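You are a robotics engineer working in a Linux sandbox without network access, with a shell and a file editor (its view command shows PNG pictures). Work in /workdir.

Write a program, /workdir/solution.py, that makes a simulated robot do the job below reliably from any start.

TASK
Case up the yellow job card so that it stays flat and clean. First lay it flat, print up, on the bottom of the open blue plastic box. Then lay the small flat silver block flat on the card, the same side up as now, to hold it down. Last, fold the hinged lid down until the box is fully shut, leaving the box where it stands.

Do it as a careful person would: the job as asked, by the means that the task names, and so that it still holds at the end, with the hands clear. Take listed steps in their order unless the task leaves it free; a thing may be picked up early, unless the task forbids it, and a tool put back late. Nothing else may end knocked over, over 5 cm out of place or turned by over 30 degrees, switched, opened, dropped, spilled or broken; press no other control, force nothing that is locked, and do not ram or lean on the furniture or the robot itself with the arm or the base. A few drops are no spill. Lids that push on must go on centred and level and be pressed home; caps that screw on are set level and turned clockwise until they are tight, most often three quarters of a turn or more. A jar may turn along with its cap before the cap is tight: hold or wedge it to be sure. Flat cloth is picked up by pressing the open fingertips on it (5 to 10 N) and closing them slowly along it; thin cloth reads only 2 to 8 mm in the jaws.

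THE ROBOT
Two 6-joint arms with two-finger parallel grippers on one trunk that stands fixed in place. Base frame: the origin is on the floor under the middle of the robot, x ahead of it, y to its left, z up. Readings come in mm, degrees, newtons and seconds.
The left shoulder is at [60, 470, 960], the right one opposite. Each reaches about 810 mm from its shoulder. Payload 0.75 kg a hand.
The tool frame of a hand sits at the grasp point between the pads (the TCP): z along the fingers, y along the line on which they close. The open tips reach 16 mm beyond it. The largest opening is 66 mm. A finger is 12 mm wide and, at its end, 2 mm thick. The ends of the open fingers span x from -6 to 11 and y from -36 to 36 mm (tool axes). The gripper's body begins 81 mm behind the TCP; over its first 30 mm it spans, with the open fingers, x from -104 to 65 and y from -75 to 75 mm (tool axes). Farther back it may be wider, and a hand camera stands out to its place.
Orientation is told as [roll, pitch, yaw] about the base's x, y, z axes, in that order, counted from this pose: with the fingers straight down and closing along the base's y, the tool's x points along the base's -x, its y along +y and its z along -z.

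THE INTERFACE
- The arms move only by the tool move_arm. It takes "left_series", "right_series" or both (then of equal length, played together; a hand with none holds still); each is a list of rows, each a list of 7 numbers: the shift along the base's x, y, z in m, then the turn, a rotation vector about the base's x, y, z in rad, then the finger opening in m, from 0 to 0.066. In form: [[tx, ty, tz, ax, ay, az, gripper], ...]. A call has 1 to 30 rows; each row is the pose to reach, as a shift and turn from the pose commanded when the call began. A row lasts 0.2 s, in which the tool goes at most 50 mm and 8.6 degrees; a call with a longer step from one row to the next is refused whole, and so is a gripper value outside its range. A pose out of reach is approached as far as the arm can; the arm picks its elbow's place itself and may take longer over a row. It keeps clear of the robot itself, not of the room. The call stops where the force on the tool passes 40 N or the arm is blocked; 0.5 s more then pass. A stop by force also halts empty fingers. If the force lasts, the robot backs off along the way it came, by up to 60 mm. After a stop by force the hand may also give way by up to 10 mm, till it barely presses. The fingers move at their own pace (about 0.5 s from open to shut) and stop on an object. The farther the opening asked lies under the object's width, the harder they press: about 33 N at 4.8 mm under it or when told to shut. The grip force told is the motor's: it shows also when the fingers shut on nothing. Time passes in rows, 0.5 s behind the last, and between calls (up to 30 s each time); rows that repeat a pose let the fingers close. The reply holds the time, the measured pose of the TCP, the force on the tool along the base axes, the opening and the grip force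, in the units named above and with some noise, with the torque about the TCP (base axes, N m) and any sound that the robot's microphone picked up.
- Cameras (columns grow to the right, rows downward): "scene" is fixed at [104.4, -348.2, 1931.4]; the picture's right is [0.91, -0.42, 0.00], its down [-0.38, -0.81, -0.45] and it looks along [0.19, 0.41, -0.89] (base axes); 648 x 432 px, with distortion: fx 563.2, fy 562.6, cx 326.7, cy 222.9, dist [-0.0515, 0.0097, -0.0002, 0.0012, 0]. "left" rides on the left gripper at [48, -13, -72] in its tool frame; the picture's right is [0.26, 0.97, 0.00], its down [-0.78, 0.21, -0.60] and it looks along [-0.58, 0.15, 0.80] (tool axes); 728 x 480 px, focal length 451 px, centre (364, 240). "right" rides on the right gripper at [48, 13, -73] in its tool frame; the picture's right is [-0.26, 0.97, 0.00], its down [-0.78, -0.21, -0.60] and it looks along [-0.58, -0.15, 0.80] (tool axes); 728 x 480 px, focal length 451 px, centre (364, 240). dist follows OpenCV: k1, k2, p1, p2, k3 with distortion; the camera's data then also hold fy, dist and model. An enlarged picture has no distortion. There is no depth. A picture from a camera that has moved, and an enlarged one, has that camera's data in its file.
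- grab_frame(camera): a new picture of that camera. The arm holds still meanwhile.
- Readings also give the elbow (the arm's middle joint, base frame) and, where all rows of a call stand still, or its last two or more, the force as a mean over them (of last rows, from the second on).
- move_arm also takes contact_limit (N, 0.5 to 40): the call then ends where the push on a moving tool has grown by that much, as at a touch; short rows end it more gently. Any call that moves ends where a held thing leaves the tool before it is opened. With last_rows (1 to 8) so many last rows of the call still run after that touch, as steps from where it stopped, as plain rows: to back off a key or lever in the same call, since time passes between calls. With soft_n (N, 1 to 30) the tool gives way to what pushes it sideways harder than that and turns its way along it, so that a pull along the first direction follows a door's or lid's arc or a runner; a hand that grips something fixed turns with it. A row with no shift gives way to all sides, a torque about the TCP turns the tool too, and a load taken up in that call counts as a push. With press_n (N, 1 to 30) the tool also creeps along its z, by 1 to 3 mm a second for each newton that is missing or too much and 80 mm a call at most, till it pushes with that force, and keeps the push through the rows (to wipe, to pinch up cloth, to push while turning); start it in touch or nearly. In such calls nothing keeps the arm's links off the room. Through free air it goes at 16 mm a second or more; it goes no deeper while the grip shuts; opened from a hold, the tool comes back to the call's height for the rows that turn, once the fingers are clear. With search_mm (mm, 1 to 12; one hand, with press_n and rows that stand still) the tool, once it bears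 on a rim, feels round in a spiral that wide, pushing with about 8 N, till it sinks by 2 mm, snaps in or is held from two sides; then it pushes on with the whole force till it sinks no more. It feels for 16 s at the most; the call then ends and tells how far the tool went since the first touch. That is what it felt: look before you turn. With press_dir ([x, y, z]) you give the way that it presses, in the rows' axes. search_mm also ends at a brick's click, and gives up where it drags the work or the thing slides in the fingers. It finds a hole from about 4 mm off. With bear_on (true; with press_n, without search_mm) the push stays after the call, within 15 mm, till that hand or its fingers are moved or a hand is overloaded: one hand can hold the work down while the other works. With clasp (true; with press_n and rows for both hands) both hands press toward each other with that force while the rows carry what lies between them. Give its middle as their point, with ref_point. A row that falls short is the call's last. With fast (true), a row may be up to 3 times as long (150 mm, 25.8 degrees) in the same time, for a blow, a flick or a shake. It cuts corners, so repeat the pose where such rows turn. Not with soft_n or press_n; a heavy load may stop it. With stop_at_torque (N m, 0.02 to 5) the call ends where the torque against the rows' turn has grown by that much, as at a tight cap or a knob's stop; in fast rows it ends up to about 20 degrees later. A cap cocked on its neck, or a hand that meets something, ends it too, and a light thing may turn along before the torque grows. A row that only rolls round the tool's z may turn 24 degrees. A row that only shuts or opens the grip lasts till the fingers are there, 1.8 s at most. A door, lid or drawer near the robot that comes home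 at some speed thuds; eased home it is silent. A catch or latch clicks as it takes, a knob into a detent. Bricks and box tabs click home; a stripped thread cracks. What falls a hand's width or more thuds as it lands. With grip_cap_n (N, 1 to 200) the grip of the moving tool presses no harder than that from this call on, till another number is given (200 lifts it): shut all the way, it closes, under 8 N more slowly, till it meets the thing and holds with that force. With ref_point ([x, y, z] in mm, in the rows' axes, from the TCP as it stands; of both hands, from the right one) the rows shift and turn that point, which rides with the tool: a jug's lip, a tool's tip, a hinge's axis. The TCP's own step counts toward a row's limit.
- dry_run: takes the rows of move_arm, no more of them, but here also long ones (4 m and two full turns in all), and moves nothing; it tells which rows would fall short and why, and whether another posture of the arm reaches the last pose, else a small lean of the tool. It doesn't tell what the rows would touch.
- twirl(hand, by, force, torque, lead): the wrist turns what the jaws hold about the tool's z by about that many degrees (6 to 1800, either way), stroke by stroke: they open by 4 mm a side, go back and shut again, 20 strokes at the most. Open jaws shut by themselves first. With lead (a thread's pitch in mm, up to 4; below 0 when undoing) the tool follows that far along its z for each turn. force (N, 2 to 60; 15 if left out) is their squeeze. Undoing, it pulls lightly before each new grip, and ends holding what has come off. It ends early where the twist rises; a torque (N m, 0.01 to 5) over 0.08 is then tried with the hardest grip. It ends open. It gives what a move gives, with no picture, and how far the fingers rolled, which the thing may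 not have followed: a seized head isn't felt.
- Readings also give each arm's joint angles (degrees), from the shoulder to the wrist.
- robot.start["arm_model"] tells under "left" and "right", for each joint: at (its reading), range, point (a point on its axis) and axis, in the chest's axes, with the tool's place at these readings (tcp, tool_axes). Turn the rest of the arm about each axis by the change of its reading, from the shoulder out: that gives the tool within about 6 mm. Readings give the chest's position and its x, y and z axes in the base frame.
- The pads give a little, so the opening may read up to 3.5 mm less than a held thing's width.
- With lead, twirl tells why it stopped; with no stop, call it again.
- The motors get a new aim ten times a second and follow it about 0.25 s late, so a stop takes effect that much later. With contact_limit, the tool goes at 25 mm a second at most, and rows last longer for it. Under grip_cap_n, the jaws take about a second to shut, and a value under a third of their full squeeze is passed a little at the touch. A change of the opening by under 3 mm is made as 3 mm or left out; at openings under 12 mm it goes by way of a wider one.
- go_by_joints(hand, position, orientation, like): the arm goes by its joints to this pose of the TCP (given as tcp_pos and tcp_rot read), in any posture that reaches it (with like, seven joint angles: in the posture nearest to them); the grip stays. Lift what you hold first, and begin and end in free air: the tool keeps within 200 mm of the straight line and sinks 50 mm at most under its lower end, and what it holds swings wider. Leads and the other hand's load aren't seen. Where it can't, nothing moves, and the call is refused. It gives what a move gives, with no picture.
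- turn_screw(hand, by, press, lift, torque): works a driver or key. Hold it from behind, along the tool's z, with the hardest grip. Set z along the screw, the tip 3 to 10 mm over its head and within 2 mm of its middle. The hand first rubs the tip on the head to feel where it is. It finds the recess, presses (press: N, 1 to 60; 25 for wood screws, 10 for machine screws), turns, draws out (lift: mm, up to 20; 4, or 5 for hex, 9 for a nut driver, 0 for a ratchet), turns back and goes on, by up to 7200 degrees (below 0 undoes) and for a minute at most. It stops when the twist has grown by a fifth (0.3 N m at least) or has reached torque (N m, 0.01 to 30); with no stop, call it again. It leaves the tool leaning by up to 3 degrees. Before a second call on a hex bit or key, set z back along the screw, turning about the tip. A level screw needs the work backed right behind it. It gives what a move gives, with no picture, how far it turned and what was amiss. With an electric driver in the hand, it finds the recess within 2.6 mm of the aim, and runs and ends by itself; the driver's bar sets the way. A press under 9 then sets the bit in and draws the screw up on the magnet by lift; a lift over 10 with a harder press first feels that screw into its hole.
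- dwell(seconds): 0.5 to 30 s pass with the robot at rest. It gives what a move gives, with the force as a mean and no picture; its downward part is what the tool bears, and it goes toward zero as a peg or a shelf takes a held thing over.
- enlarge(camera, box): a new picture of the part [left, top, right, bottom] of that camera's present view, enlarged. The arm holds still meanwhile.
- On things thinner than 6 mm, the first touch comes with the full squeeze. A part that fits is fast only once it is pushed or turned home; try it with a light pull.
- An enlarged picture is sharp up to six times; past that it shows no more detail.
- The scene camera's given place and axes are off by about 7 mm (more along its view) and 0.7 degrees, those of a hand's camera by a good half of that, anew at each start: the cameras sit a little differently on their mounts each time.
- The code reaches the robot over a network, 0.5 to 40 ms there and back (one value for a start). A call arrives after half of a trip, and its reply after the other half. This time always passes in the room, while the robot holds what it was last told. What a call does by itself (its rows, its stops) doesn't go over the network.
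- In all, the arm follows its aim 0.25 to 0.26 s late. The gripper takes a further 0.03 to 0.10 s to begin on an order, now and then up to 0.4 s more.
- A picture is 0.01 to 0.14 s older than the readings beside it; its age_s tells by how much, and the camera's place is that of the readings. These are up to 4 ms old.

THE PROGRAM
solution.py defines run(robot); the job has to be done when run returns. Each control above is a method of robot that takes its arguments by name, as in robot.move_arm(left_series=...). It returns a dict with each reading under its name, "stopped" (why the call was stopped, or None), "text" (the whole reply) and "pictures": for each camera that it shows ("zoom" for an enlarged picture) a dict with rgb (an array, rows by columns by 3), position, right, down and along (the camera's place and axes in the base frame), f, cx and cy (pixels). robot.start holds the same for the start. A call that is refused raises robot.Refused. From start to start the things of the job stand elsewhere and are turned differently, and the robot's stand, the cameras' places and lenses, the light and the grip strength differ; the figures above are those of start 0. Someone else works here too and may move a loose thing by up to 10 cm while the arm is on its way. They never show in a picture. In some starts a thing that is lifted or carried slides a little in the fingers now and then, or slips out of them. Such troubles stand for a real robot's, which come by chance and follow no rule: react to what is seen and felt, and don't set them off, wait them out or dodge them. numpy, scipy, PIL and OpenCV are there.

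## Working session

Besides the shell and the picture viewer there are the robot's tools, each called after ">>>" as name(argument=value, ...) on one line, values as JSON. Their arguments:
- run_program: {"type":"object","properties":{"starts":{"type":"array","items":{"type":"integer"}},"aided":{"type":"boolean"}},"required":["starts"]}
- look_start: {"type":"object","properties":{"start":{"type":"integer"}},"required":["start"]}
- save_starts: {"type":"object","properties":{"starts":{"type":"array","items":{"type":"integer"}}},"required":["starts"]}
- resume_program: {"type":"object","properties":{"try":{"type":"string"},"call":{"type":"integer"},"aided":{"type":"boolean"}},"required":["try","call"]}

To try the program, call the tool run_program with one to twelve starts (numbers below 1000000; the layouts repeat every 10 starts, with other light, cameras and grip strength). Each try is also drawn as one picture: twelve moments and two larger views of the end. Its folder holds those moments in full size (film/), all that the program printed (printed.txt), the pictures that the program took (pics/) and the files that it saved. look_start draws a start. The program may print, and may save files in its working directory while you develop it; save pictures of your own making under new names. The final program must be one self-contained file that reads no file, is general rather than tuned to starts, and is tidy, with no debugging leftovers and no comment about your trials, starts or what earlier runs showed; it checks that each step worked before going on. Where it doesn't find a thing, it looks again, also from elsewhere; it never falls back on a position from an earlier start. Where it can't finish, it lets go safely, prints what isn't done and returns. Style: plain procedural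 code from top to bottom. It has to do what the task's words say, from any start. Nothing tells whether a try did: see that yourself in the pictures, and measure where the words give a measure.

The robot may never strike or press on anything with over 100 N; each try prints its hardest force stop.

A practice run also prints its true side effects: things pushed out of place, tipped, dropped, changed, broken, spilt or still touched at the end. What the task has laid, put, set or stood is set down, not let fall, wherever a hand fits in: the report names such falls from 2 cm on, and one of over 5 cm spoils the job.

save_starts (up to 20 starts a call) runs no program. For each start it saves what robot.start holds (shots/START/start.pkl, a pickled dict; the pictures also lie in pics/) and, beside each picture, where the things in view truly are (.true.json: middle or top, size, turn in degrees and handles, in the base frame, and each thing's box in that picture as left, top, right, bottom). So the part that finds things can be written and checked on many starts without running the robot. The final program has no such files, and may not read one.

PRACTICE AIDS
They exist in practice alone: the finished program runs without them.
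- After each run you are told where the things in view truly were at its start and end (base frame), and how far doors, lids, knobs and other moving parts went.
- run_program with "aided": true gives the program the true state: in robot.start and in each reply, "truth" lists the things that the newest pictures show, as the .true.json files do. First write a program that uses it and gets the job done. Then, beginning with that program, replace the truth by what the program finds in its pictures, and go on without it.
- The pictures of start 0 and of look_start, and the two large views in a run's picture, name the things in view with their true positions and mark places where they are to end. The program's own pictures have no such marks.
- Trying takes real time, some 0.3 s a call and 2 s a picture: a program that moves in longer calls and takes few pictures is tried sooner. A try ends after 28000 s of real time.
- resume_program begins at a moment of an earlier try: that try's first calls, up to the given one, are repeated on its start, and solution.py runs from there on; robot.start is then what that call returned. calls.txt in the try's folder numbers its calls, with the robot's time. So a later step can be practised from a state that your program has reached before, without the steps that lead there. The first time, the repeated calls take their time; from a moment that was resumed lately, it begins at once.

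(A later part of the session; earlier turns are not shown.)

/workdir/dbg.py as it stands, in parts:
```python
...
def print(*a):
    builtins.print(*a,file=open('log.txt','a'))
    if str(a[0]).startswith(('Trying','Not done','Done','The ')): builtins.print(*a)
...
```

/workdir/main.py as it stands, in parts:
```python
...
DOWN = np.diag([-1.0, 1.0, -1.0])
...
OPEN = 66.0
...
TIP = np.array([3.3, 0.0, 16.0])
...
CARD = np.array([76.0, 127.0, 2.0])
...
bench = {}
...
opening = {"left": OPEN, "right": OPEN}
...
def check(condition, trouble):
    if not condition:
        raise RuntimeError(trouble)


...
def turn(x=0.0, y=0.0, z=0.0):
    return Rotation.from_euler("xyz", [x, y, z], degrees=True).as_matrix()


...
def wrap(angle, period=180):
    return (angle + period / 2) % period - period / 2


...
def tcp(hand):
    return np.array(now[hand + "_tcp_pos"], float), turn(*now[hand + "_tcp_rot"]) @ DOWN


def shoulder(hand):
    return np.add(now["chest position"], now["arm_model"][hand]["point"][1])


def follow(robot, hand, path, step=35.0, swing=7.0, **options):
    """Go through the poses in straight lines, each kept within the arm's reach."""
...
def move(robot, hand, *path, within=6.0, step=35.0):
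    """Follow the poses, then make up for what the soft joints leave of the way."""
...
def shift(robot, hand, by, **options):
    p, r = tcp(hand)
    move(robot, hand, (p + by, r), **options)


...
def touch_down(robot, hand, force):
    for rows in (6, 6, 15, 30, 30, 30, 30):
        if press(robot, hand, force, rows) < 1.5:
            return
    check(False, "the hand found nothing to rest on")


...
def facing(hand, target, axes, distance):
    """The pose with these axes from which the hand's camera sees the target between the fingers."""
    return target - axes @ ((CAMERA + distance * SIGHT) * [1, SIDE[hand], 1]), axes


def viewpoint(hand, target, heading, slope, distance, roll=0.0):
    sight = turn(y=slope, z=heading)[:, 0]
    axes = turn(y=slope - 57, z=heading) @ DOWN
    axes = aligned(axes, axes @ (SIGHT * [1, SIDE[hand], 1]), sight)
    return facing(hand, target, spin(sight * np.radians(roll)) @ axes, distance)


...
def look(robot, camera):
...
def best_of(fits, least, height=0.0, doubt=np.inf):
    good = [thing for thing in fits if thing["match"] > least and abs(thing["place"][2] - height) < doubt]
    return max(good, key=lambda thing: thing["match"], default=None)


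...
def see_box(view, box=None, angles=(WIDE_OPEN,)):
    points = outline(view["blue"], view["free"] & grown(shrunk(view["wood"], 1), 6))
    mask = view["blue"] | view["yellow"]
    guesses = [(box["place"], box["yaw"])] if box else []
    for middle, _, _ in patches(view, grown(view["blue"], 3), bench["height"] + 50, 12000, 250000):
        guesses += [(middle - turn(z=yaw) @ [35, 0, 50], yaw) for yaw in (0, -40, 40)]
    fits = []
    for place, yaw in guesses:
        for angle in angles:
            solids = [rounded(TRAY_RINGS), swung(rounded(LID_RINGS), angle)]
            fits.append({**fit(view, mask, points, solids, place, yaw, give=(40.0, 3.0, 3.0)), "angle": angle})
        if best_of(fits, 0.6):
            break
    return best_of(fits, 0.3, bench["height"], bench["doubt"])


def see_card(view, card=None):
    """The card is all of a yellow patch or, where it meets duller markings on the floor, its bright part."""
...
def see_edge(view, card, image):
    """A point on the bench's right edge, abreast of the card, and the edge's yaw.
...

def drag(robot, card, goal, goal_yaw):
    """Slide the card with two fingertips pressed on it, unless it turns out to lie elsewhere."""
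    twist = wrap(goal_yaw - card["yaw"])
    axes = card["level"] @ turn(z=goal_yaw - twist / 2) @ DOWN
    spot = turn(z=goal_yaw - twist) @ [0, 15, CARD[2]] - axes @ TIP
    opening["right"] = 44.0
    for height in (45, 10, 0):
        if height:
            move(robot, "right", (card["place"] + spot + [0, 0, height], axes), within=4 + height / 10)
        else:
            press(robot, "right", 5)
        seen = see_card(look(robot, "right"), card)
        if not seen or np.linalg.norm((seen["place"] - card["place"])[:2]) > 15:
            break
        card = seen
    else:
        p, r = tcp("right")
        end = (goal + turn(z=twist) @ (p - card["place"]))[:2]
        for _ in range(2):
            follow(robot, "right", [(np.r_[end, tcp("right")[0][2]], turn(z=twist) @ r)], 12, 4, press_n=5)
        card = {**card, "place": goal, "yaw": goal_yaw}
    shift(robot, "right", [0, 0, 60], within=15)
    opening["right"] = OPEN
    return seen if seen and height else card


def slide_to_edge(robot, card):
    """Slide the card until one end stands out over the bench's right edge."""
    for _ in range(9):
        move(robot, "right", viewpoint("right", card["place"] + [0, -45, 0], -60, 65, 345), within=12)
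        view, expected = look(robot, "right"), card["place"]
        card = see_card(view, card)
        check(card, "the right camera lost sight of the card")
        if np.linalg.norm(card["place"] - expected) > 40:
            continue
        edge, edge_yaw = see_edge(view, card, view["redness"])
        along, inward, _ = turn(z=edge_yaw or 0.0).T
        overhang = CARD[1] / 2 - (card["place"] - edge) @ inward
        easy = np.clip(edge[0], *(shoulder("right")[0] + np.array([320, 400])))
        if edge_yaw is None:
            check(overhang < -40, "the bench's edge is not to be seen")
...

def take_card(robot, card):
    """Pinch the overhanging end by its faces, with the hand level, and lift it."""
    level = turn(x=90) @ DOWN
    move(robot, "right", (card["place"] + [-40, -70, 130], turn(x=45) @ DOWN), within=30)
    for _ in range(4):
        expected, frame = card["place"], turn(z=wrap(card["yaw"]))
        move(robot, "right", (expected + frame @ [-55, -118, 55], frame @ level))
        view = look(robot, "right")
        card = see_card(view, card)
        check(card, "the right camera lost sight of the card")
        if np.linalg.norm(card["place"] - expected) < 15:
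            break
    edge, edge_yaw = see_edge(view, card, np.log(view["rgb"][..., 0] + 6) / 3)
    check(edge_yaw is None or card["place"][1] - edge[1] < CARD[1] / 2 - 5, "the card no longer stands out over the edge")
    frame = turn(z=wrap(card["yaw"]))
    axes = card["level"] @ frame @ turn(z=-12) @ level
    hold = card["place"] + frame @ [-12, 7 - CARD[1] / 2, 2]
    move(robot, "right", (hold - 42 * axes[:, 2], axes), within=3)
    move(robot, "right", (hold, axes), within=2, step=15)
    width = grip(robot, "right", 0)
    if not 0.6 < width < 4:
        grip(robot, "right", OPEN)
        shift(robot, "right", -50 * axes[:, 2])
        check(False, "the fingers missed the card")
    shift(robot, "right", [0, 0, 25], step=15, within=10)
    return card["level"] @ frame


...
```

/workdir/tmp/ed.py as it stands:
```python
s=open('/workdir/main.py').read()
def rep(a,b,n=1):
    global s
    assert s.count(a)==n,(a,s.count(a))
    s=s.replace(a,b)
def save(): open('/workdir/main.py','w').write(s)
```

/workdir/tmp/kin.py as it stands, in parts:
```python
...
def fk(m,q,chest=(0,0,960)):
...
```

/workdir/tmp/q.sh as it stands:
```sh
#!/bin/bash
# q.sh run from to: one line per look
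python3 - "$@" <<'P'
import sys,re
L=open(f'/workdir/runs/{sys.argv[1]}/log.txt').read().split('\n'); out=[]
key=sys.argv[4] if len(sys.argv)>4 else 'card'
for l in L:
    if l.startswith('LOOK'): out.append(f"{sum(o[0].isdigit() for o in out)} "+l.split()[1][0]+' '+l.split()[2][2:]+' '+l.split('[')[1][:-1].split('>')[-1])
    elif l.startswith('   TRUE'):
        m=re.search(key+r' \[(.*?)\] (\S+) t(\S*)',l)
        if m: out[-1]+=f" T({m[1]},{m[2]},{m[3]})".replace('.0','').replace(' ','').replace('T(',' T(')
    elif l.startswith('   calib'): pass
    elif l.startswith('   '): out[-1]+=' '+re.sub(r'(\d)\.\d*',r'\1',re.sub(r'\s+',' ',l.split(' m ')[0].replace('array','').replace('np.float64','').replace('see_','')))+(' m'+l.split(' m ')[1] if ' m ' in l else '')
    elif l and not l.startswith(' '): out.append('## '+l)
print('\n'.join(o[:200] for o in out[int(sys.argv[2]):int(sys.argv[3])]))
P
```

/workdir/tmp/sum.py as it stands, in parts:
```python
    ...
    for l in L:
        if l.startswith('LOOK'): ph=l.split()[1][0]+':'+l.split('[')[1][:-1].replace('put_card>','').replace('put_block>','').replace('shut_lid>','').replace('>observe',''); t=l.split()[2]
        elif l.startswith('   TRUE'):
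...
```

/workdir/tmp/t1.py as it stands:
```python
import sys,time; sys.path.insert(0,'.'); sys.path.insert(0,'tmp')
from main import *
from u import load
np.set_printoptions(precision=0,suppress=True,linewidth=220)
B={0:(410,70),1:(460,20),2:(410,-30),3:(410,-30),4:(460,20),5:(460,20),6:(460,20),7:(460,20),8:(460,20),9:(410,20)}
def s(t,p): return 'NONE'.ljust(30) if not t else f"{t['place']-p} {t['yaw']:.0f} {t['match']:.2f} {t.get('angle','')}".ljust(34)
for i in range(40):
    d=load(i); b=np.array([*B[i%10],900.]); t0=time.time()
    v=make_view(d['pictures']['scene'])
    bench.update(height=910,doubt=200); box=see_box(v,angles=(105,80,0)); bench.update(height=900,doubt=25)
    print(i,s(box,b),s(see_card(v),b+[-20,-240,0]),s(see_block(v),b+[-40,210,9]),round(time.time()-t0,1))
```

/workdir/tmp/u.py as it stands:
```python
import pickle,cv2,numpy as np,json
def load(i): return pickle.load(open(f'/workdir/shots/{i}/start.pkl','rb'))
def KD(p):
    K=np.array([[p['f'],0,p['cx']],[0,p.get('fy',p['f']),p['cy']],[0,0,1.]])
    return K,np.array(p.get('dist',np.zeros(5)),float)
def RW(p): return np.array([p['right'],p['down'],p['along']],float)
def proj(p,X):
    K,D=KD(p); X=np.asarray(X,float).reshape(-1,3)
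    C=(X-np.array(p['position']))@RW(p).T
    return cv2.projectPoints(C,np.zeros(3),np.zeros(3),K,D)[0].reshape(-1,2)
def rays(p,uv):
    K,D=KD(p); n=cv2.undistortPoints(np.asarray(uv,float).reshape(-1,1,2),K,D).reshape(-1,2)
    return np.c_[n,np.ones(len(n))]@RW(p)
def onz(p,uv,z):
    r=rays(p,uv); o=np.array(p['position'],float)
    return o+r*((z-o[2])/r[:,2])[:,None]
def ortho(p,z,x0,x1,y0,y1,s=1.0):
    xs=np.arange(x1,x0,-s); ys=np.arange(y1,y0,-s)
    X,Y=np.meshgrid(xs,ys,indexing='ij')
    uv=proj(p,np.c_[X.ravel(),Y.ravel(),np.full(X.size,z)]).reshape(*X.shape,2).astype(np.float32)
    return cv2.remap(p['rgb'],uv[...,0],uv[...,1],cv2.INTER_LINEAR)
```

View /workdir/tmp/a.png

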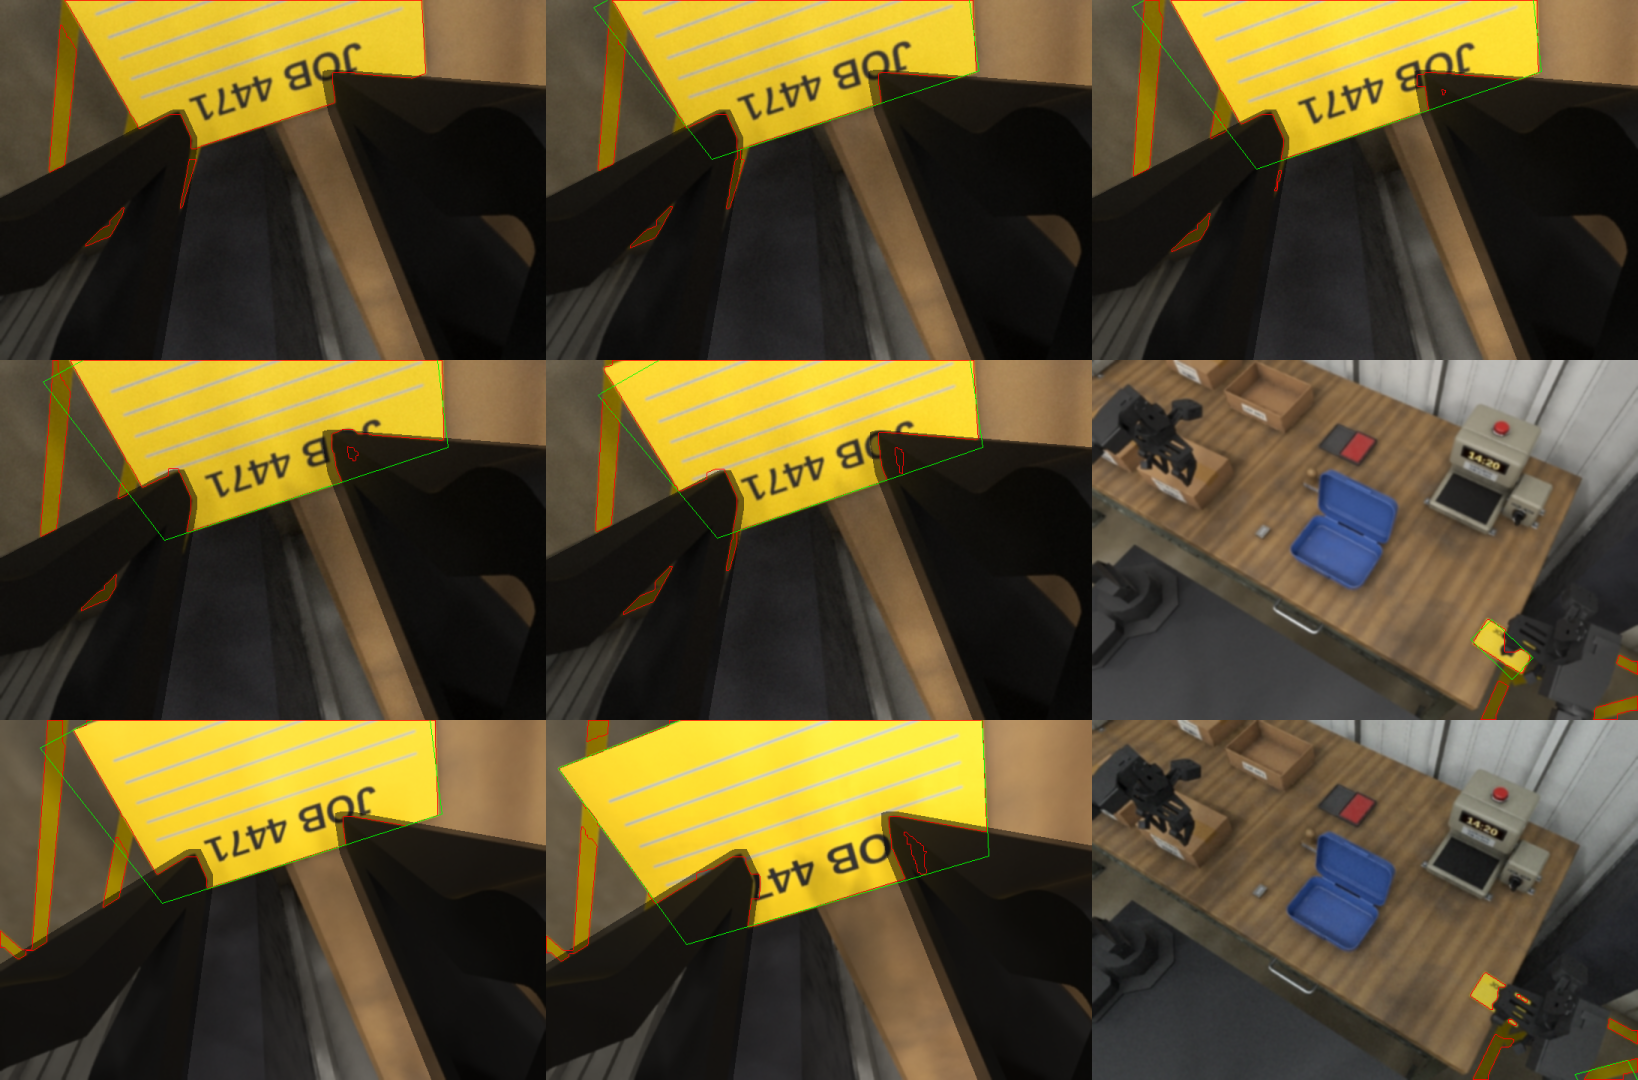

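```bash
cd /workdir && python3 - <<'E'
exec(open('tmp/ed.py').read())
s0=open('main.py').read()
a=s0.index('def drag('); b=s0.index('def take_card(')
rep(s0[a:b],'''def drag(robot, card, goal, goal_yaw):
    """Slide the card toward the goal with two fingertips pressed on it, unless it is moved meanwhile.

    The readings are off by other amounts in this posture, so the goal shifts as the card seems to.
    """
    start, twist = card["place"], wrap(goal_yaw - card["yaw"])
    axes = card["level"] @ turn(z=goal_yaw - twist / 2) @ DOWN
    move(robot, "right", facing("right", start, axes, 215), within=10)
    seen = see_card(look(robot, "right"), card)
    if not seen:
        return card
    card = seen
    spot = card["place"] + turn(z=goal_yaw - twist) @ [0, 20, CARD[2]] - axes @ TIP
    opening["right"] = 44.0
    move(robot, "right", (spot + [0, 0, 40], axes), (spot + [0, 0, 12], axes), within=5, step=25)
    for touching in (False, True):
        if touching:
            touch_down(robot, "right", 5)
        expected, card = card["place"], see_card(look(robot, "right"), card) or seen
        if card is seen or np.linalg.norm((card["place"] - expected)[:2]) > 15:
            break
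    else:
        p, r = tcp("right")
        end = goal + np.clip(card["place"] - start, -25, 25) + turn(z=twist) @ (p - card["place"])
        for _ in range(2):
            follow(robot, "right", [(np.r_[end[:2], tcp("right")[0][2]], turn(z=twist) @ r)], 12, 4, press_n=5)
        card = {**card, "place": goal, "yaw": goal_yaw}
    shift(robot, "right", [0, 0, 60], within=15)
    opening["right"] = OPEN
    return card


def slide_to_edge(robot, card):
    """Slide the card up to the bench's right edge, then on until one end stands out over it."""
    for _ in range(9):
        move(robot, "right", viewpoint("right", card["place"] + [0, -45, 0], -60, 65, 345), within=12)
        view, expected = look(robot, "right"), card["place"]
        card = see_card(view, card)
        check(card, "the right camera lost sight of the card")
        if np.linalg.norm(card["place"] - expected) > 50:
            continue
        edge, edge_yaw = see_edge(view, card, view["redness"])
        along, inward, _ = turn(z=edge_yaw or 0.0).T
        overhang = CARD[1] / 2 - (card["place"] - edge) @ inward
        easy = np.clip(edge[0], *(shoulder("right")[0] + np.array([320, 400])))
        if edge_yaw is None:
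            check(overhang < -40, "the bench's edge is not to be seen")
        elif overhang > 31 and abs(wrap(card["yaw"] - edge_yaw)) < 8 and abs(easy - edge[0]) < 25:
            return {**card, "yaw": wrap(card["yaw"])}
        flush = edge + along * (easy - edge[0]) + inward * CARD[1] / 2
        near = edge_yaw is not None and np.linalg.norm(flush - card["place"]) < 60
        card = drag(robot, card, flush - inward * (42 if near else 5), edge_yaw or 0.0)
    check(False, "the card does not come to the bench's edge")


''',1)
rep('''    return best_of(fits, 0.3, bench["height"], bench["doubt"])


def see_card_in''','''    return best_of(fits, 0.3 if card else 0.5, bench["height"], bench["doubt"])


def see_card_in''',1)
save()
E
cat main.py dbg.py > solution.py; cd tmp; python3 t1.py 2>&1 | tail -8
```

```text
32 [14.  1. -2.] -1 0.91 105          [-2. -8.  0.] -1 0.89              [ -2. -16.   3.] 87 0.77           0.4
33 [ 4. -4. 10.] -0 0.94 105          [ 4. -2. -3.] 0 0.75               [2. 5. 6.] -95 0.80                0.3
34 [ 6. 10. 18.] 0 0.86 105           [ -5. -15.  17.] 0 0.94            [ 0.  5. -0.] -88 0.64             0.2
35 [13.  1. -7.] -0 0.94 105          [1. 8. 0.] -0 0.90                 [-13.  -9.   3.] -91 0.86          0.4
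36 [5. 5. 2.] -0 0.95 105             [-11.   5.   6.] -0 0.93           [-5.  4.  0.] 88 0.67              0.2
37 [  3.   0. -13.] 0 0.93 105        [ -8. -12.  -0.] -0 0.91           [ -9. -14.  -1.] 90 0.70           0.4
38 [-9.  4. 10.] 1 0.94 105           [-20.  -2.   9.] 1 0.91            NONE                           0.3
39 [ -1.   4. -13.] -0 0.95 105       [-5.  4. -1.] -0 0.90              [-1.  3.  2.] 89 0.75              0.4
```

>>> run_program(starts=[40,50,60,51,52,54], aided=true)

```text
start 40: the program ran to its end; ended at 178 s after 156 calls; force stops 0; side effects: none; picture: runs/022_start40/film.png
truly, at the start (base frame, mm): job card middle [390.0, -170.0, 901.0], turned -90.0 degrees; lunch box top [410.0, 70.0, 904.0], turned -90.0 degrees; gauge block middle [370.0, 280.0, 904.0], turned 0.0 degrees; lunch box lid middle [522.0, 70.0, 1010.0], turned to 105.0 degrees (shut 0.0, open 105.0); lunch box middle [410.0, 70.0, 921.0], turned -90.0 degrees; rubber stamp middle [570.0, 250.0, 939.0], turned -90.0 degrees
truly, at the end (base frame, mm): job card middle [397.0, 97.0, 905.0], turned -104.0 degrees; lunch box top [407.0, 72.0, 904.0], turned -91.0 degrees; gauge block middle [402.0, 98.0, 911.0], turned -51.0 degrees; lunch box lid middle [404.0, 72.0, 967.0], turned to -0.0 degrees (shut 0.0, open 105.0); parts carton middle [410.0, 570.0, 935.0], turned -88.0 degrees; rubber stamp middle [570.0, 250.0, 939.0], turned -90.0 degrees; lunch box middle [407.0, 72.0, 921.0], turned -91.0 degrees
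truly, parts that move: lunch box lid turns from 0 (shut) to 105 (open) degrees: 105 at the start, -0 to 105 on the way, -0 at the end; stamps drawer slides from 0 (shut) to 368 (open) mm: 0 at the start, 0 to 0 on the way, 0 at the end; job clock mode dial turns from 0 (shut) to 70 (open) degrees: -0 at the start, -0 to -0 on the way, -0 at the end; job clock punch button slides from 0 (shut) to 5 (open) mm: -0 at the start, -0 to -0 on the way, -0 at the end
Done: the card lies under the block in the shut box.

start 50: the program ran to its end; ended at 175 s after 154 calls; force stops 0; side effects: none; picture: runs/022_start50/film.png
truly, at the start (base frame, mm): job card middle [390.0, -170.0, 901.0], turned -90.0 degrees; lunch box top [410.0, 70.0, 904.0], turned -90.0 degrees; gauge block middle [370.0, 280.0, 904.0], turned 0.0 degrees; lunch box lid middle [522.0, 70.0, 1010.0], turned to 105.0 degrees (shut 0.0, open 105.0); lunch box middle [410.0, 70.0, 921.0], turned -90.0 degrees; rubber stamp middle [570.0, 250.0, 939.0], turned -90.0 degrees
truly, at the end (base frame, mm): job card middle [397.0, 96.0, 905.0], turned -105.0 degrees; lunch box top [405.0, 72.0, 904.0], turned -92.0 degrees; gauge block middle [402.0, 97.0, 911.0], turned -52.0 degrees; lunch box lid middle [402.0, 72.0, 967.0], turned to -0.0 degrees (shut 0.0, open 105.0); parts carton middle [410.0, 570.0, 935.0], turned -88.0 degrees; rubber stamp middle [570.0, 250.0, 939.0], turned -90.0 degrees; lunch box middle [405.0, 72.0, 921.0], turned -92.0 degrees
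truly, parts that move: lunch box lid turns from 0 (shut) to 105 (open) degrees: 105 at the start, -0 to 105 on the way, -0 at the end; stamps drawer slides from 0 (shut) to 368 (open) mm: 0 at the start, 0 to 0 on the way, 0 at the end; job clock mode dial turns from 0 (shut) to 70 (open) degrees: -0 at the start, -0 to -0 on the way, -0 at the end; job clock punch button slides from 0 (shut) to 5 (open) mm: -0 at the start, -0 to -0 on the way, -0 at the end
Done: the card lies under the block in the shut box.

start 60: the program ran to its end; ended at 185 s after 160 calls; force stops 0; side effects: none; picture: runs/022_start60/film.png
truly, at the start (base frame, mm): job card middle [390.0, -170.0, 901.0], turned -90.0 degrees; lunch box top [410.0, 70.0, 904.0], turned -90.0 degrees; gauge block middle [370.0, 280.0, 904.0], turned 0.0 degrees; lunch box lid middle [522.0, 70.0, 1010.0], turned to 105.0 degrees (shut 0.0, open 105.0); lunch box middle [410.0, 70.0, 921.0], turned -90.0 degrees; rubber stamp middle [570.0, 250.0, 939.0], turned -90.0 degrees
truly, at the end (base frame, mm): job card middle [396.0, 92.0, 905.0], turned -104.0 degrees; lunch box top [405.0, 68.0, 904.0], turned -91.0 degrees; gauge block middle [401.0, 90.0, 911.0], turned -51.0 degrees; lunch box lid middle [402.0, 68.0, 967.0], turned to -0.0 degrees (shut 0.0, open 105.0); parts carton middle [410.0, 570.0, 935.0], turned -88.0 degrees; rubber stamp middle [570.0, 250.0, 939.0], turned -90.0 degrees; lunch box middle [405.0, 68.0, 921.0], turned -91.0 degrees
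truly, parts that move: lunch box lid turns from 0 (shut) to 105 (open) degrees: 105 at the start, -0 to 105 on the way, -0 at the end; stamps drawer slides from 0 (shut) to 368 (open) mm: 0 at the start, 0 to 0 on the way, 0 at the end; job clock mode dial turns from 0 (shut) to 70 (open) degrees: -0 at the start, -0 to -0 on the way, -0 at the end; job clock punch button slides from 0 (shut) to 5 (open) mm: -0 at the start, -0 to -0 on the way, -0 at the end
Done: the card lies under the block in the shut box.

start 51: the program ran to its end; ended at 182 s after 155 calls; force stops 0; side effects: none; picture: runs/022_start51/film.png
truly, at the start (base frame, mm): job card middle [440.0, -220.0, 901.0], turned -90.0 degrees; lunch box top [460.0, 20.0, 904.0], turned -90.0 degrees; gauge block middle [420.0, 230.0, 904.0], turned 0.0 degrees; lunch box lid middle [572.0, 20.0, 1010.0], turned to 105.0 degrees (shut 0.0, open 105.0); lunch box middle [460.0, 20.0, 921.0], turned -90.0 degrees; rubber stamp middle [620.0, 200.0, 939.0], turned -90.0 degrees
truly, at the end (base frame, mm): job card middle [462.0, 39.0, 905.0], turned -89.0 degrees; lunch box top [460.0, 20.0, 904.0], turned -90.0 degrees; gauge block middle [467.0, 39.0, 911.0], turned -50.0 degrees; lunch box lid middle [458.0, 20.0, 967.0], turned to -0.0 degrees (shut 0.0, open 105.0); parts carton middle [460.0, 520.0, 935.0], turned -88.0 degrees
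truly, parts that move: lunch box lid turns from 0 (shut) to 105 (open) degrees: 105 at the start, -0 to 105 on the way, -0 at the end; stamps drawer slides from 0 (shut) to 368 (open) mm: 0 at the start, 0 to 0 on the way, 0 at the end; job clock mode dial turns from 0 (shut) to 70 (open) degrees: -0 at the start, -0 to -0 on the way, -0 at the end; job clock punch button slides from 0 (shut) to 5 (open) mm: -0 at the start, -0 to -0 on the way, -0 at the end
Done: the card lies under the block in the shut box.

start 52: the program ran to its end; ended at 210 s after 180 calls; force stops 0; side effects: none; picture: runs/022_start52/film.png
truly, at the start (base frame, mm): job card middle [390.0, -270.0, 901.0], turned -90.0 degrees; lunch box top [410.0, -30.0, 904.0], turned -90.0 degrees; gauge block middle [370.0, 180.0, 904.0], turned 0.0 degrees; lunch box lid middle [522.0, -30.0, 1010.0], turned to 105.0 degrees (shut 0.0, open 105.0); parts carton middle [410.0, 470.0, 935.0], turned -88.0 degrees; lunch box middle [410.0, -30.0, 921.0], turned -90.0 degrees; parts carton middle [410.0, 730.0, 935.0], turned -90.0 degrees
truly, at the end (base frame, mm): job card middle [413.0, -15.0, 905.0], turned -87.0 degrees; lunch box top [410.0, -29.0, 904.0], turned -89.0 degrees; gauge block middle [416.0, -19.0, 911.0], turned -54.0 degrees; lunch box lid middle [408.0, -29.0, 967.0], turned to -0.0 degrees (shut 0.0, open 105.0); rubber stamp middle [570.0, 150.0, 939.0], turned -90.0 degrees
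truly, parts that move: lunch box lid turns from 0 (shut) to 105 (open) degrees: 105 at the start, -0 to 105 on the way, -0 at the end; stamps drawer slides from 0 (shut) to 368 (open) mm: 0 at the start, 0 to 0 on the way, 0 at the end; job clock mode dial turns from 0 (shut) to 70 (open) degrees: -0 at the start, -0 to -0 on the way, -0 at the end; job clock punch button slides from 0 (shut) to 5 (open) mm: -0 at the start, -0 to -0 on the way, -0 at the end
Trying to lay the block on the card: stopped in row 2 (left hand): the held thing left the tool; the commanded pose is now the measured one
Done: the card lies under the block in the shut box.

start 54: the program ran to its end; ended at 182 s after 152 calls; force stops 0; side effects: none; picture: runs/022_start54/film.png
truly, at the start (base frame, mm): job card middle [440.0, -220.0, 901.0], turned -90.0 degrees; lunch box top [460.0, 20.0, 904.0], turned -90.0 degrees; gauge block middle [420.0, 230.0, 904.0], turned 0.0 degrees; lunch box lid middle [572.0, 20.0, 1010.0], turned to 105.0 degrees (shut 0.0, open 105.0); lunch box middle [460.0, 20.0, 921.0], turned -90.0 degrees; rubber stamp middle [620.0, 200.0, 939.0], turned -90.0 degrees
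truly, at the end (base frame, mm): job card middle [461.0, 35.0, 905.0], turned -89.0 degrees; lunch box top [462.0, 22.0, 904.0], turned -90.0 degrees; gauge block middle [463.0, 30.0, 911.0], turned -48.0 degrees; lunch box lid middle [459.0, 22.0, 967.0], turned to -0.0 degrees (shut 0.0, open 105.0); parts carton middle [460.0, 520.0, 935.0], turned -88.0 degrees
truly, parts that move: lunch box lid turns from 0 (shut) to 105 (open) degrees: 105 at the start, -0 to 105 on the way, -0 at the end; stamps drawer slides from 0 (shut) to 368 (open) mm: 0 at the start, 0 to 0 on the way, 0 at the end; job clock mode dial turns from 0 (shut) to 70 (open) degrees: -0 at the start, -0 to -0 on the way, -0 at the end
Done: the card lies under the block in the shut box.
```

```bash
cd /workdir && cp main.py main_v3.py; tmp/q.sh 022_start40 0 30 | cut -c1-220; grep -n "take_card\|lay_card" runs/022_start40/log.txt | grep -v LOOK | sed 's/put_card>//; s/  */ /g' | cut -c1-130 | tail -42; grep 'tool in box' runs/022_start40/log.txt
```

```text
0 s 4.1 search T(390,-170,901,-90,0)  box [415 79 904] yaw -0 lean [-0 0] m0.88 105.0
1 l 7.2 observe T(390,-170,901,-90,0)  box [414 66 895] yaw 1 lean [1 1] m0.56 105.0  card_in None
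2 s 10.9 search T(390,-170,901,-90,0)  card [ 378 -174 901] yaw -0 lean [ 0 -0] m0.88 
3 r 13.5 slide_to_edge T(390,-170,901,-90,0)  card [ 409 -186 900] yaw -1 lean [-5 -2] m0.94   edge (([ 409, -421, 900]), (-5))
4 r 15.9 drag T(390,-170,901,-90,0)  card [ 404 -174 897] yaw 2 lean [-7 -4] m0.93 
5 r 17.8 drag T(390,-170,901,-90,0)  card [ 399 -174 897] yaw 4 lean [-6 -3] m0.56 
6 r 21.4 drag T(390,-170,901,-90,0)  card [ 400 -174 898] yaw 5 lean [-6 -2] m0.52 
7 r 29.6 slide_to_edge T(398,-343,901,-96,0)  card [ 407 -365 898] yaw -6 lean [-6 0] m0.93   edge (([ 407, -422, 898]), (-1))
8 r 32.0 drag T(398,-343,901,-96,0)  card [ 407 -351 898] yaw -2 lean [-9 -1] m0.94 
9 r 34.7 drag T(398,-343,901,-96,0)  card [ 404 -350 899] yaw 0 lean [-7 -1] m0.56 
10 r 38.3 drag T(398,-343,901,-96,0)  card [ 405 -350 901 ] yaw 1 lean [-6 -0] m0.52 
11 r 44.2 slide_to_edge T(398,-382,901,-92,0)  card [ 401 -409 900] yaw -3 lean [-5 1] m0.89   edge (([ 401, -427 , 900]), (-1))
12 l 47.3 observe T(398,-382,901,-92,0)  box [413 66 896] yaw 1 lean [1 1] m0.61 105.0
13 r 51.8 take_card T(398,-382,901,-92,0)  card [ 334 -355 896] yaw 8 lean [-3 4] m0.75 
14 r 53.8 take_card T(398,-382,901,-92,0)  card [ 348 -340 893] yaw 10 lean [-3 5] m0.92 
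15 r 55.5 take_card T(398,-382,901,-92,0)  card [ 351 -347 891] yaw 10 lean [-3 5] m0.87   edge (([ 351, -376, 891]), (11))
16 l 65.6 observe T(440,-140,1030,-90,27)  box [412 67 895] yaw 1 lean [2 1] m0.61 105.0
17 l 67.9 observe T(437,49,1022,-89,29)  box [412 66 896] yaw 1 lean [2 1] m0.48 105.0
18 l 67.9 observe T(437,50,1022,-89,28)  box [412 66 896] yaw 1 lean [2 1] m0.48 105.0  card_in origin [ 27 -25 110] rpy [-28 -13 7] m0.78  tool in box [ 12 -78 135] tip on card [-16 -42 1] tool yaw o
19 l 70.1 observe T(403,93,1001,-87,37)  box [412 66 896] yaw 1 lean [2 1] m0.51 105.0  card_in origin [ -7 22 100 ] rpy [-31 22 -10] m0.79  tool in box [-21 -19 132] tip on card [-18 -35 1] tool yaw 
20 l 72.8 observe T(421,75,944,-96,31)  box [412 67 895] yaw 1 lean [2 1] m0.56 105.0  card_in origin [10 4 43] rpy [-31 -2 -4] m0.85  tool in box [-11 -36 71 ] tip on card [-18 -35 1] tool yaw on car
21 l 77.1 observe T(409,89,1000,-89,27)  box [412 66 896] yaw 1 lean [2 1] m0.49 105.0  card_in origin [-2 19 99] rpy [-28 -1 0] m0.85  tool in box [-19 -25 124] tip on card [-18 -35 1] tool yaw on ca
22 l 80.0 observe T(411,82,946,-90,30)  box [412 67 895] yaw 1 lean [2 1] m0.55 105.0  card_in origin [ 0 12 46 ] rpy [-30 -0 -0] m0.85  tool in box [-16 -31 72] tip on card [-18 -35 1] tool yaw on ca
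23 l 94.0 observe T(395,95,905,-105,0)  box [406 66 896] yaw -0 lean [2 1] m0.61 105.0  card_in origin [-10 24 4] rpy [ -0 -0 -12] m0.95
24 s 94.0 search T(395,95,905,-105,0)  box [409 77 901] yaw -2 lean [-0 0] m0.89 105.0
25 l 95.1 observe T(395,95,905,-105,0)  box [406 67 895] yaw -1 lean [2 1] m0.57 105.0  card_in origin [-10 24 4] rpy [ -0 -0 -12] m0.96  block_on_card False  card_in origin [-10 24 4] rpy [ -0 -0 -12
26 s 98.7 search T(395,95,905,-105,0)  block [358 263 907] yaw 89 lean [ 0 -0] m0.78 
27 l 100.5 take_block T(395,95,905,-105,0)  block [365 279 915] yaw -88 lean [-0 -1] m0.87 
28 l 102.3 take_block T(395,95,905,-105,0)  block [370 278 910] yaw -88 lean [-0 -1] m0.90 
29 l 104.4 take_block T(395,95,905,-105,0)  block [370 278 910] yaw -89 lean [-0 -1] m0.91 
75: r t=49.9 [take_card] [ 356.7 -479.2 1038.2] err [-5. -0.2 8.1] 2.2 F 12 w 66.0 
76: r t=51.8 [take_card] [ 342.1 -524.2 955.7] err [ 1.4 -0.2 0.6] 0.8 F 4 w 66.0 
80: r t=53.0 [take_card] [ 297.9 -483.8 945.9] err [ 0.4 -3.3 -5.3] 2.0 F 14 w 66.0 
81: r t=53.8 [take_card] [ 296.8 -479.3 950.7] err [-0.7 1.2 -0.5] 0.9 F 12 w 66.0 
85: r t=54.8 [take_card] [ 311.9 -466.5 953.2] err [-4.6 0.6 4.8] 0.7 F 8 w 66.0 
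86: r t=55.5 [take_card] [ 317.2 -466.1 949.9] err [0.7 1. 1.5] 0.5 F 12 w 66.0 
91: r t=57.0 [take_card] [ 352.9 -448.8 898.2] err [ 4.1 -2.1 1.4] 0.7 F 7 w 66.0 
92: r t=57.7 [take_card] [ 349.5 -445.7 896.1] err [ 0.7 1. -0.7] 0.1 F 7 w 66.0 
93: r t=58.8 [take_card] [ 348.2 -405.6 888.7] err [-1.6 -0.8 -5.2] 1.4 F 11 w 66.0 
94: r t=59.5 [take_card] [ 350.1 -403.6 891.1] err [ 0.3 1.2 -2.8] 0.6 F 13 w 66.0 
95: r t=60.2 [take_card] [ 349.2 -403.9 893.2] err [-0.6 0.9 -0.7] 0.1 F 13 w 66.0 
96: r t=62.0 [take_card>grip] [ 349.7 -403.7 895.8] err [0.5 0.2 2.6] 0.8 F 10 w 1.4 
97: r t=62.9 [take_card] [ 350.4 -404.2 917.3] err [ 0.7 -0.5 -3.5] 0.7 F 15 w 1.3 
98: r t=65.6 [lay_card] [ 402.3 -166.6 1028. ] err [-1.7 -3.7 -3.6] 1.3 F 7 w 1.3 
102: r t=67.9 [lay_card] [ 399.5 23.9 1023.3] err [2. 0.5 2.6] 1.1 F 18 w 1.3 
111: r t=70.1 [lay_card] [ 370.8 65.6 1007.5] err [ 1.7 -0.8 0.8] 0.8 F 20 w 1.3 
117: r t=72.1 [lay_card] [372. 59.3 959.4] err [-0.2 3.4 7. ] 0.6 F 7 w 1.3 
118: r t=72.8 [lay_card] [371.7 56.6 952.6] err [-0.5 0.7 0.2] 0.4 F 7 w 1.3 
124: r t=74.5 [lay_card] [361.3 63.5 968.3] err [ -2.6 -0.6 -28.6] 2.8 F 9 w 1.3 
125: r t=75.7 [lay_card] [363.8 65.2 994.1] err [-0.1 1.1 -2.8] 0.6 F 9 w 1.3 
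126: r t=76.4 [lay_card] [365.1 65. 999.5] err [1.2 0.9 2.6] 0.3 F 11 w 1.3 
127: r t=77.1 [lay_card] [ 366. 64.1 1001. ] err [2.1 0. 4.1] 0.6 F 21 w 1.3 
133: r t=78.8 [lay_card] [365.7 58.2 978.6] err [-0.2 -2.4 24.8] 2.2 F 7 w 1.3 
134: r t=80.0 [lay_card] [365.2 59.6 951.8] err [-0.7 -1. -2. ] 0.1 F 5 w 1.3 
140: r t=80.9 [lay_card] [363.1 62. 945.8] err [ 0.1 -0.1 1.6] 0.2 F 5 w 1.3 
141: r t=82.4 [lay_card>grip] [362.7 62.2 943.7] err [-0.4 0.2 -2.1] 0.1 F 5 w 14.3 
142: r t=83.5 [lay_card] [365.3 57. 937.4] err [-1. -1.5 -4.2] 0.6 F 20 w 30.4 
143: r t=84.4 [lay_card] [367.5 57.3 941.3] err [ 1.2 -1.2 -0.3] 0.7 F 18 w 30.4 
144: r t=85.4 [lay_card] [366.1 63.9 933.3] err [-0.2 1.1 0.6] 0.4 F 21 w 50.3 
145: r t=86.3 [lay_card] [366.8 67.2 927.9] err [ 1.4 -0.7 1. ] 0.6 F 27 w 65.9 
146: r t=87.0 [lay_card] [364.2 64.2 926.3] err [1.5 0.1 1.3] 0.4 F 29 w 65.9 
147: r t=87.9 [lay_card] [360.8 63.6 945.5] err [ -3.4 -0.6 -10.8] 1.0 F 24 w 66.0 
148: r t=88.7 [lay_card] [360.3 64.7 947.9] err [-3.1 2.2 -7.8] 0.9 F 16 w 66.0 
149: r t=89.8 [lay_card] [ 339.1 48. 1011.7] err [ 3.1 -4.7 -11.5] 0.9 F 7 w 66.0 
   tool in box [ 12.1 -78.3 135.4] tip on card [-16. -42.   1.] tool yaw on card 8.8
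   tool in box [-21.7 -19.2 132.4] tip on card [-18. -35.   1.] tool yaw on card 13.6
   tool in box [-11.4 -36.6  71. ] tip on card [-18. -35.   1.] tool yaw on card 8.5
   tool in box [-19.  -25.5 124.5] tip on card [-18. -35.   1.] tool yaw on card 8.9
   tool in box [-16.9 -31.5  72.8] tip on card [-18. -35.   1.] tool yaw on card 8.2
```

```bash
cd /workdir && python3 tmp/sum.py 022 | cut -c1-250 | head -50
```

```text
022_start40 card [-10.  25.] y-13 z905 t0 blk [5. 1. 6.] t0 BOX[-6, -1, -2]@l:observe,t=94.0
022_start50 card [-9. 24.] y-13 z905 t0 blk [5. 1. 6.] t0 BOX[-9, -2, -3]@l:observe,t=88.3 BOX[3, 3, 1]@r:sight_box,t=155.1
022_start51 card [ 2. 19.] y1 z905 t0 blk [5. 0. 6.] t0
022_start52 card [ 3. 14.] y2 z905 t0 blk [ 3. -4.  6.] t0 <stopped in row 2 (left hand): the held thing left >
022_start54 card [-1. 13.] y1 z905 t0 blk [ 2. -5.  6.] t0
022_start60 card [-9. 24.] y-13 z905 t0 blk [ 5. -2.  6.] t0 BOX[-6, -2, -2]@l:observe,t=94.0 see_boxNone@r:lower_lid,t=145.6
low matches: {'s:find_box>search/box': (0.47, 0.89), 'l:lay_card/box': (0.45, 0.53), 'l:lay_card>see_held_card/box': (0.45, 0.51), 'l:lay_block/card': (0.43, 0.48), 'r:sight_box/box': (0.43, 0.69), 'r:lower_lid/box': (0.4, 0.44)}
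```

```bash
cd /workdir
cat tmp/kin.py; python3 - <<'E'
import pickle,numpy as np
np.set_printoptions(precision=1,suppress=True,linewidth=200)
s=pickle.load(open('shots/0/start.pkl','rb'))
print([k for k in s])
for k,v in s['arm_model']['right'].items(): print(k,np.array(v).tolist())
print({k:v for k,v in s['pictures']['right'].items() if k!='rgb'})
E
```

```text
import numpy as np
from scipy.spatial.transform import Rotation as Rot
from scipy.optimize import least_squares
R0=np.diag([-1.,1,-1])
def fk(m,q,chest=(0,0,960)):
    R=np.eye(3);t=np.zeros(3);pts=[]
    for i in range(7):
        a=np.array(m['axis'][i]);p=np.array(m['point'][i])
        pts.append(R@p+t+chest)
        if not a.any(): continue
        r=Rot.from_rotvec(a/np.linalg.norm(a)*np.radians(q[i]-m['at'][i])).as_matrix()
        t=t+R@(p-r@p);R=R@r
    return R@np.array(m['tcp'])+t+chest, R@np.array(m['tool_axes']).T, np.array(pts)
def ik(m,p,R,n=30,seed=0):
    rg=np.random.default_rng(seed);lo,hi=np.array(m['range']).T;idx=[0,1,3,4,5,6];sols=[]
    def full(x):
        q=np.zeros(7);q[idx]=x;return q
    def res(x):
        a,b,_=fk(m,full(x));return np.r_[a-p,200*Rot.from_matrix(b@R.T).as_rotvec()]
    for k in range(n):
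        s=least_squares(res,rg.uniform(lo[idx],hi[idx]),bounds=(lo[idx],hi[idx]),max_nfev=60)
        if s.cost<1 and not any(np.abs(s.x-o[idx]).max()<3 for o in sols): sols.append(full(s.x))
    return sols
def rpy(r,p,y): return Rot.from_euler('xyz',[r,p,y],degrees=True).as_matrix()@R0
def track(m,q0,poses):
    idx=[0,1,3,4,5,6]; x=np.array(q0,float)[idx]; out=[]
    for p,R in poses:
        def res(x):
            q=np.zeros(7);q[idx]=x;a,b,_=fk(m,q);return np.r_[a-p,200*Rot.from_matrix(b@R.T).as_rotvec()]
        s=least_squares(res,x,max_nfev=30); x=s.x; out.append(np.r_[x,np.sqrt(2*s.cost)])
    return np.array(out)
def line(a,b,n=10):
    w=Rot.from_matrix(b[1]@a[1].T).as_rotvec()
    return [(a[0]+(b[0]-a[0])*k/n,Rot.from_rotvec(w*k/n).as_matrix()@a[1]) for k in range(1,n+1)]
['stopped', 'text', 'time', 'left_tcp_pos', 'left_tcp_rot', 'left_wrist_force', 'left_torque', 'left_grip_width', 'left_finger_force', 'left_joint angles', 'left_elbow', 'right_tcp_pos', 'right_tcp_rot', 'right_wrist_force', 'right_torque', 'right_grip_width', 'right_finger_force', 'right_joint angles', 'right_elbow', 'chest position', 'chest axes', 'pictures', 'arm_model']
at [0.14, -19.28, 0.0, 90.91, -0.2, 108.84, 0.22]
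range [[-175.0, 175.0], [-104.0, 70.0], [0.0, 0.0], [2.0, 178.0], [-175.0, 175.0], [-105.0, 126.0], [-175.0, 175.0]]
point [[60.0, -470.0, -48.0], [60.0, -470.0, 0.0], [60.0, -470.0, 0.0], [17.2, -470.1, 302.8], [207.0, -469.6, 365.9], [301.9, -469.4, 397.4], [301.0, -469.8, 292.6]]
axis [[0.0, 0.0, 1.0], [-0.0024, 1.0, 0.0], [0.0, 0.0, 0.0], [-0.0024, 1.0, 0.0], [0.9491, 0.0023, 0.3151], [-0.0013, 1.0, -0.0033], [-0.0082, -0.0033, -1.0]]
slides [False, False, False, False, False, False, False]
tcp [300.3, -470.1, 197.6]
tool_axes [[-1.0, 0.0033, 0.0074], [0.0033, 1.0, -0.0033], [-0.0074, -0.0033, -1.0]]
{'position': array([ 253.6, -457.5, 1229.4]), 'right': array([ 0.3,  1. , -0. ]), 'down': array([ 0.8, -0.2,  0.6]), 'along': array([ 0.6, -0.2, -0.8]), 'f': 451.1, 'cx': 364.0, 'cy': 240.0, 'age_s': 0.117}
```

```bash
cd /workdir/tmp && cat > jo.py <<'E'
import re,sys,glob,pickle,numpy as np
from kin import *
np.set_printoptions(precision=1,suppress=True,linewidth=200)
M=pickle.load(open('/workdir/shots/0/start.pkl','rb'))['arm_model']
def Z(a): return Rot.from_euler('z',a,degrees=True).as_matrix()
def data(run):
    L=open(run+'/log.txt').read().split('\n'); F=[eval(l) for l in open(run+'/fr.txt')]; k=0;q={};D={'left':[],'right':[]};T={}
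    for l in L:
        if re.match(' [lr] t=',l): q[F[k][0]]=np.array(F[k][2]);k+=1
        elif l.startswith('LOOK'): cam=l.split()[1]; who=l.split('>')[-1][:-1]
        elif l.startswith('   TRUE'):
            T={n:(np.array(eval(c)),float(y)) for n,c,y in re.findall(r'(card|block|h box) (\[.*?\]) (\S+) t',l)}
        else:
            m=re.match(r'   see_(box|card) \[(.*?)\] yaw (\S+) lean \[(.*?)\] m (\S+)',l)
            n=m and {'box':'h box','card':'card'}[m[1]]
            if m and cam!='scene' and float(m[5])>0.5 and n in T and who!='lay_block':
                pl=np.array(m[2].split(),float); yaw=float(m[3]); lv=Rot.from_rotvec(np.r_[np.array(m[4].split(),float),0],degrees=True).as_matrix()
                c,ty=T[n]; c=np.r_[c[:2],900]; d=(ty+90-yaw+90)%180-90
                p,R,_=fk(M[cam],q[cam]); D[cam].append((q[cam],c+Z(d)@(p-pl),Z(d)@lv.T@R,who))
    return D
idx=[0,1,3,4,5,6]
for run in sys.argv[1:]:
    D=data(run)
    for h,d in D.items():
        def res(x,raw=False):
            o=[]
            for q,p,R,w in d:
                qq=q.copy();qq[idx]+=x[:6];a,b,_=fk(M[h],qq); o.append(np.r_[a+x[6:9]-p,np.degrees(Rot.from_matrix(b@R.T).as_rotvec())*4])
            return np.array(o) if raw else np.r_[np.ravel(o),x[:6]*1.0,x[6:]*0.5]
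        s=least_squares(res,np.zeros(9),loss='soft_l1',f_scale=4)
        r0,r=res(s.x*0,1),res(s.x,1)
        print(run[-11:],h[0],len(d),'dq',s.x[:6],'shift',s.x[6:],'rms mm %.0f->%.0f deg %.1f->%.1f'%(np.sqrt((r0[:,:3]**2).sum(1).mean()),np.sqrt((r[:,:3]**2).sum(1).mean()),np.sqrt((r0[:,3:]**2).sum(1).mean())/4,np.sqrt((r[:,3:]**2).sum(1).mean())/4))
E
python3 jo.py ../runs/022_start{40,50,51,52,54} ../runs/021_start4{3,5,6,7,8,9}
```

```text
022_start40 l 9 dq [-0.7 -0.1  0.1  2.1  0.4 -2.9] shift [ 0.2  2.2 -1.9] rms mm 5->1 deg 2.9->0.3
022_start40 r 16 dq [-3.  -1.  -0.7  9.  -1.2 -1.3] shift [-7.6 -5.3 -8. ] rms mm 25->10 deg 9.8->2.0
022_start50 l 8 dq [-0.5 -0.1  0.   1.8  0.4 -2.8] shift [ 0.6  2.1 -1.5] rms mm 4->1 deg 2.8->0.3
022_start50 r 15 dq [-3.1 -1.   0.   9.5 -2.2 -1.4] shift [-9.  -6.8 -5.1] rms mm 24->8 deg 10.1->1.7
022_start51 l 7 dq [-0.4 -0.6  0.4  1.9 -1.3 -3.1] shift [-1.2  1.8 -2.9] rms mm 6->1 deg 3.7->0.2
022_start51 r 14 dq [ 0.8  0.8 -0.6 -2.5 -1.1 -3.8] shift [-5.9 -0.4  3.4] rms mm 7->4 deg 5.3->1.0
022_start52 l 9 dq [-0.2 -0.1  0.1  0.7  0.6 -0.8] shift [ 0.9  0.4 -0.3] rms mm 2->1 deg 0.9->0.2
022_start52 r 14 dq [ 0.6  0.3 -0.4 -2.4  0.8  0.8] shift [ 0.2  1.2 -0.1] rms mm 5->3 deg 2.8->0.9
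022_start54 l 7 dq [ 0.4  0.7 -0.2 -1.5  0.9  1.1] shift [ 0.6 -1.   1.3] rms mm 8->1 deg 2.3->0.2
022_start54 r 13 dq [ 0.1  0.3 -0.3 -1.2  0.9 -2.3] shift [0.4 2.2 0.3] rms mm 4->3 deg 3.1->0.8
021_start43 l 6 dq [ 0.9 -0.8  1.2 -1.3 -2.1 -0.9] shift [-2.4  0.5 -2.2] rms mm 6->1 deg 2.3->0.2
021_start43 r 10 dq [-0.4 -0.1 -0.4  1.1  2.7 -0.1] shift [ 6.3 -2.4 -2.2] rms mm 8->3 deg 2.6->0.8
021_start45 l 6 dq [-0.4 -0.2  0.7  0.5 -0.1 -0. ] shift [-0.5  0.6 -0.3] rms mm 4->2 deg 0.8->0.3
021_start45 r 10 dq [ 0.3  0.7 -0.7 -1.8 -1.5 -0.7] shift [-9.   0.3  2.4] rms mm 8->5 deg 2.6->1.1
021_start46 l 7 dq [ 0.8  0.3 -0.3 -2.   0.7  0.2] shift [ 0.6 -0.8  1. ] rms mm 6->0 deg 2.3->0.1
021_start46 r 10 dq [ 0.6  0.4 -0.1 -2.4 -0.1 -1.8] shift [-0.3  0.6  1.7] rms mm 8->5 deg 3.5->1.2
021_start47 l 4 dq [-0.2 -1.3  1.8  1.  -2.5  1.8] shift [-3.5  0.3 -1.5] rms mm 4->1 deg 3.6->0.3
021_start47 r 9 dq [-0.4 -0.4 -0.1  1.3  1.3 -2. ] shift [ 3.5 -2.5 -2.7] rms mm 8->6 deg 2.6->1.3
021_start48 l 7 dq [-0.2 -0.6  0.9  0.8 -0.8  1. ] shift [-1.6  0.5 -0.8] rms mm 2->1 deg 1.9->0.2
021_start48 r 13 dq [-1.3  0.2 -0.8  3.   1.9 -0.1] shift [ 1.1 -1.4 -1.9] rms mm 11->5 deg 3.3->0.7
021_start49 l 6 dq [-1.6  0.3 -0.5  4.1  2.  -2.4] shift [ 1.9  2.8 -0.8] rms mm 12->1 deg 3.8->0.2
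021_start49 r 10 dq [-1.3 -0.1 -0.2  3.3  1.4  2.9] shift [ 1.8 -1.7 -1.2] rms mm 10->3 deg 5.5->0.6
```

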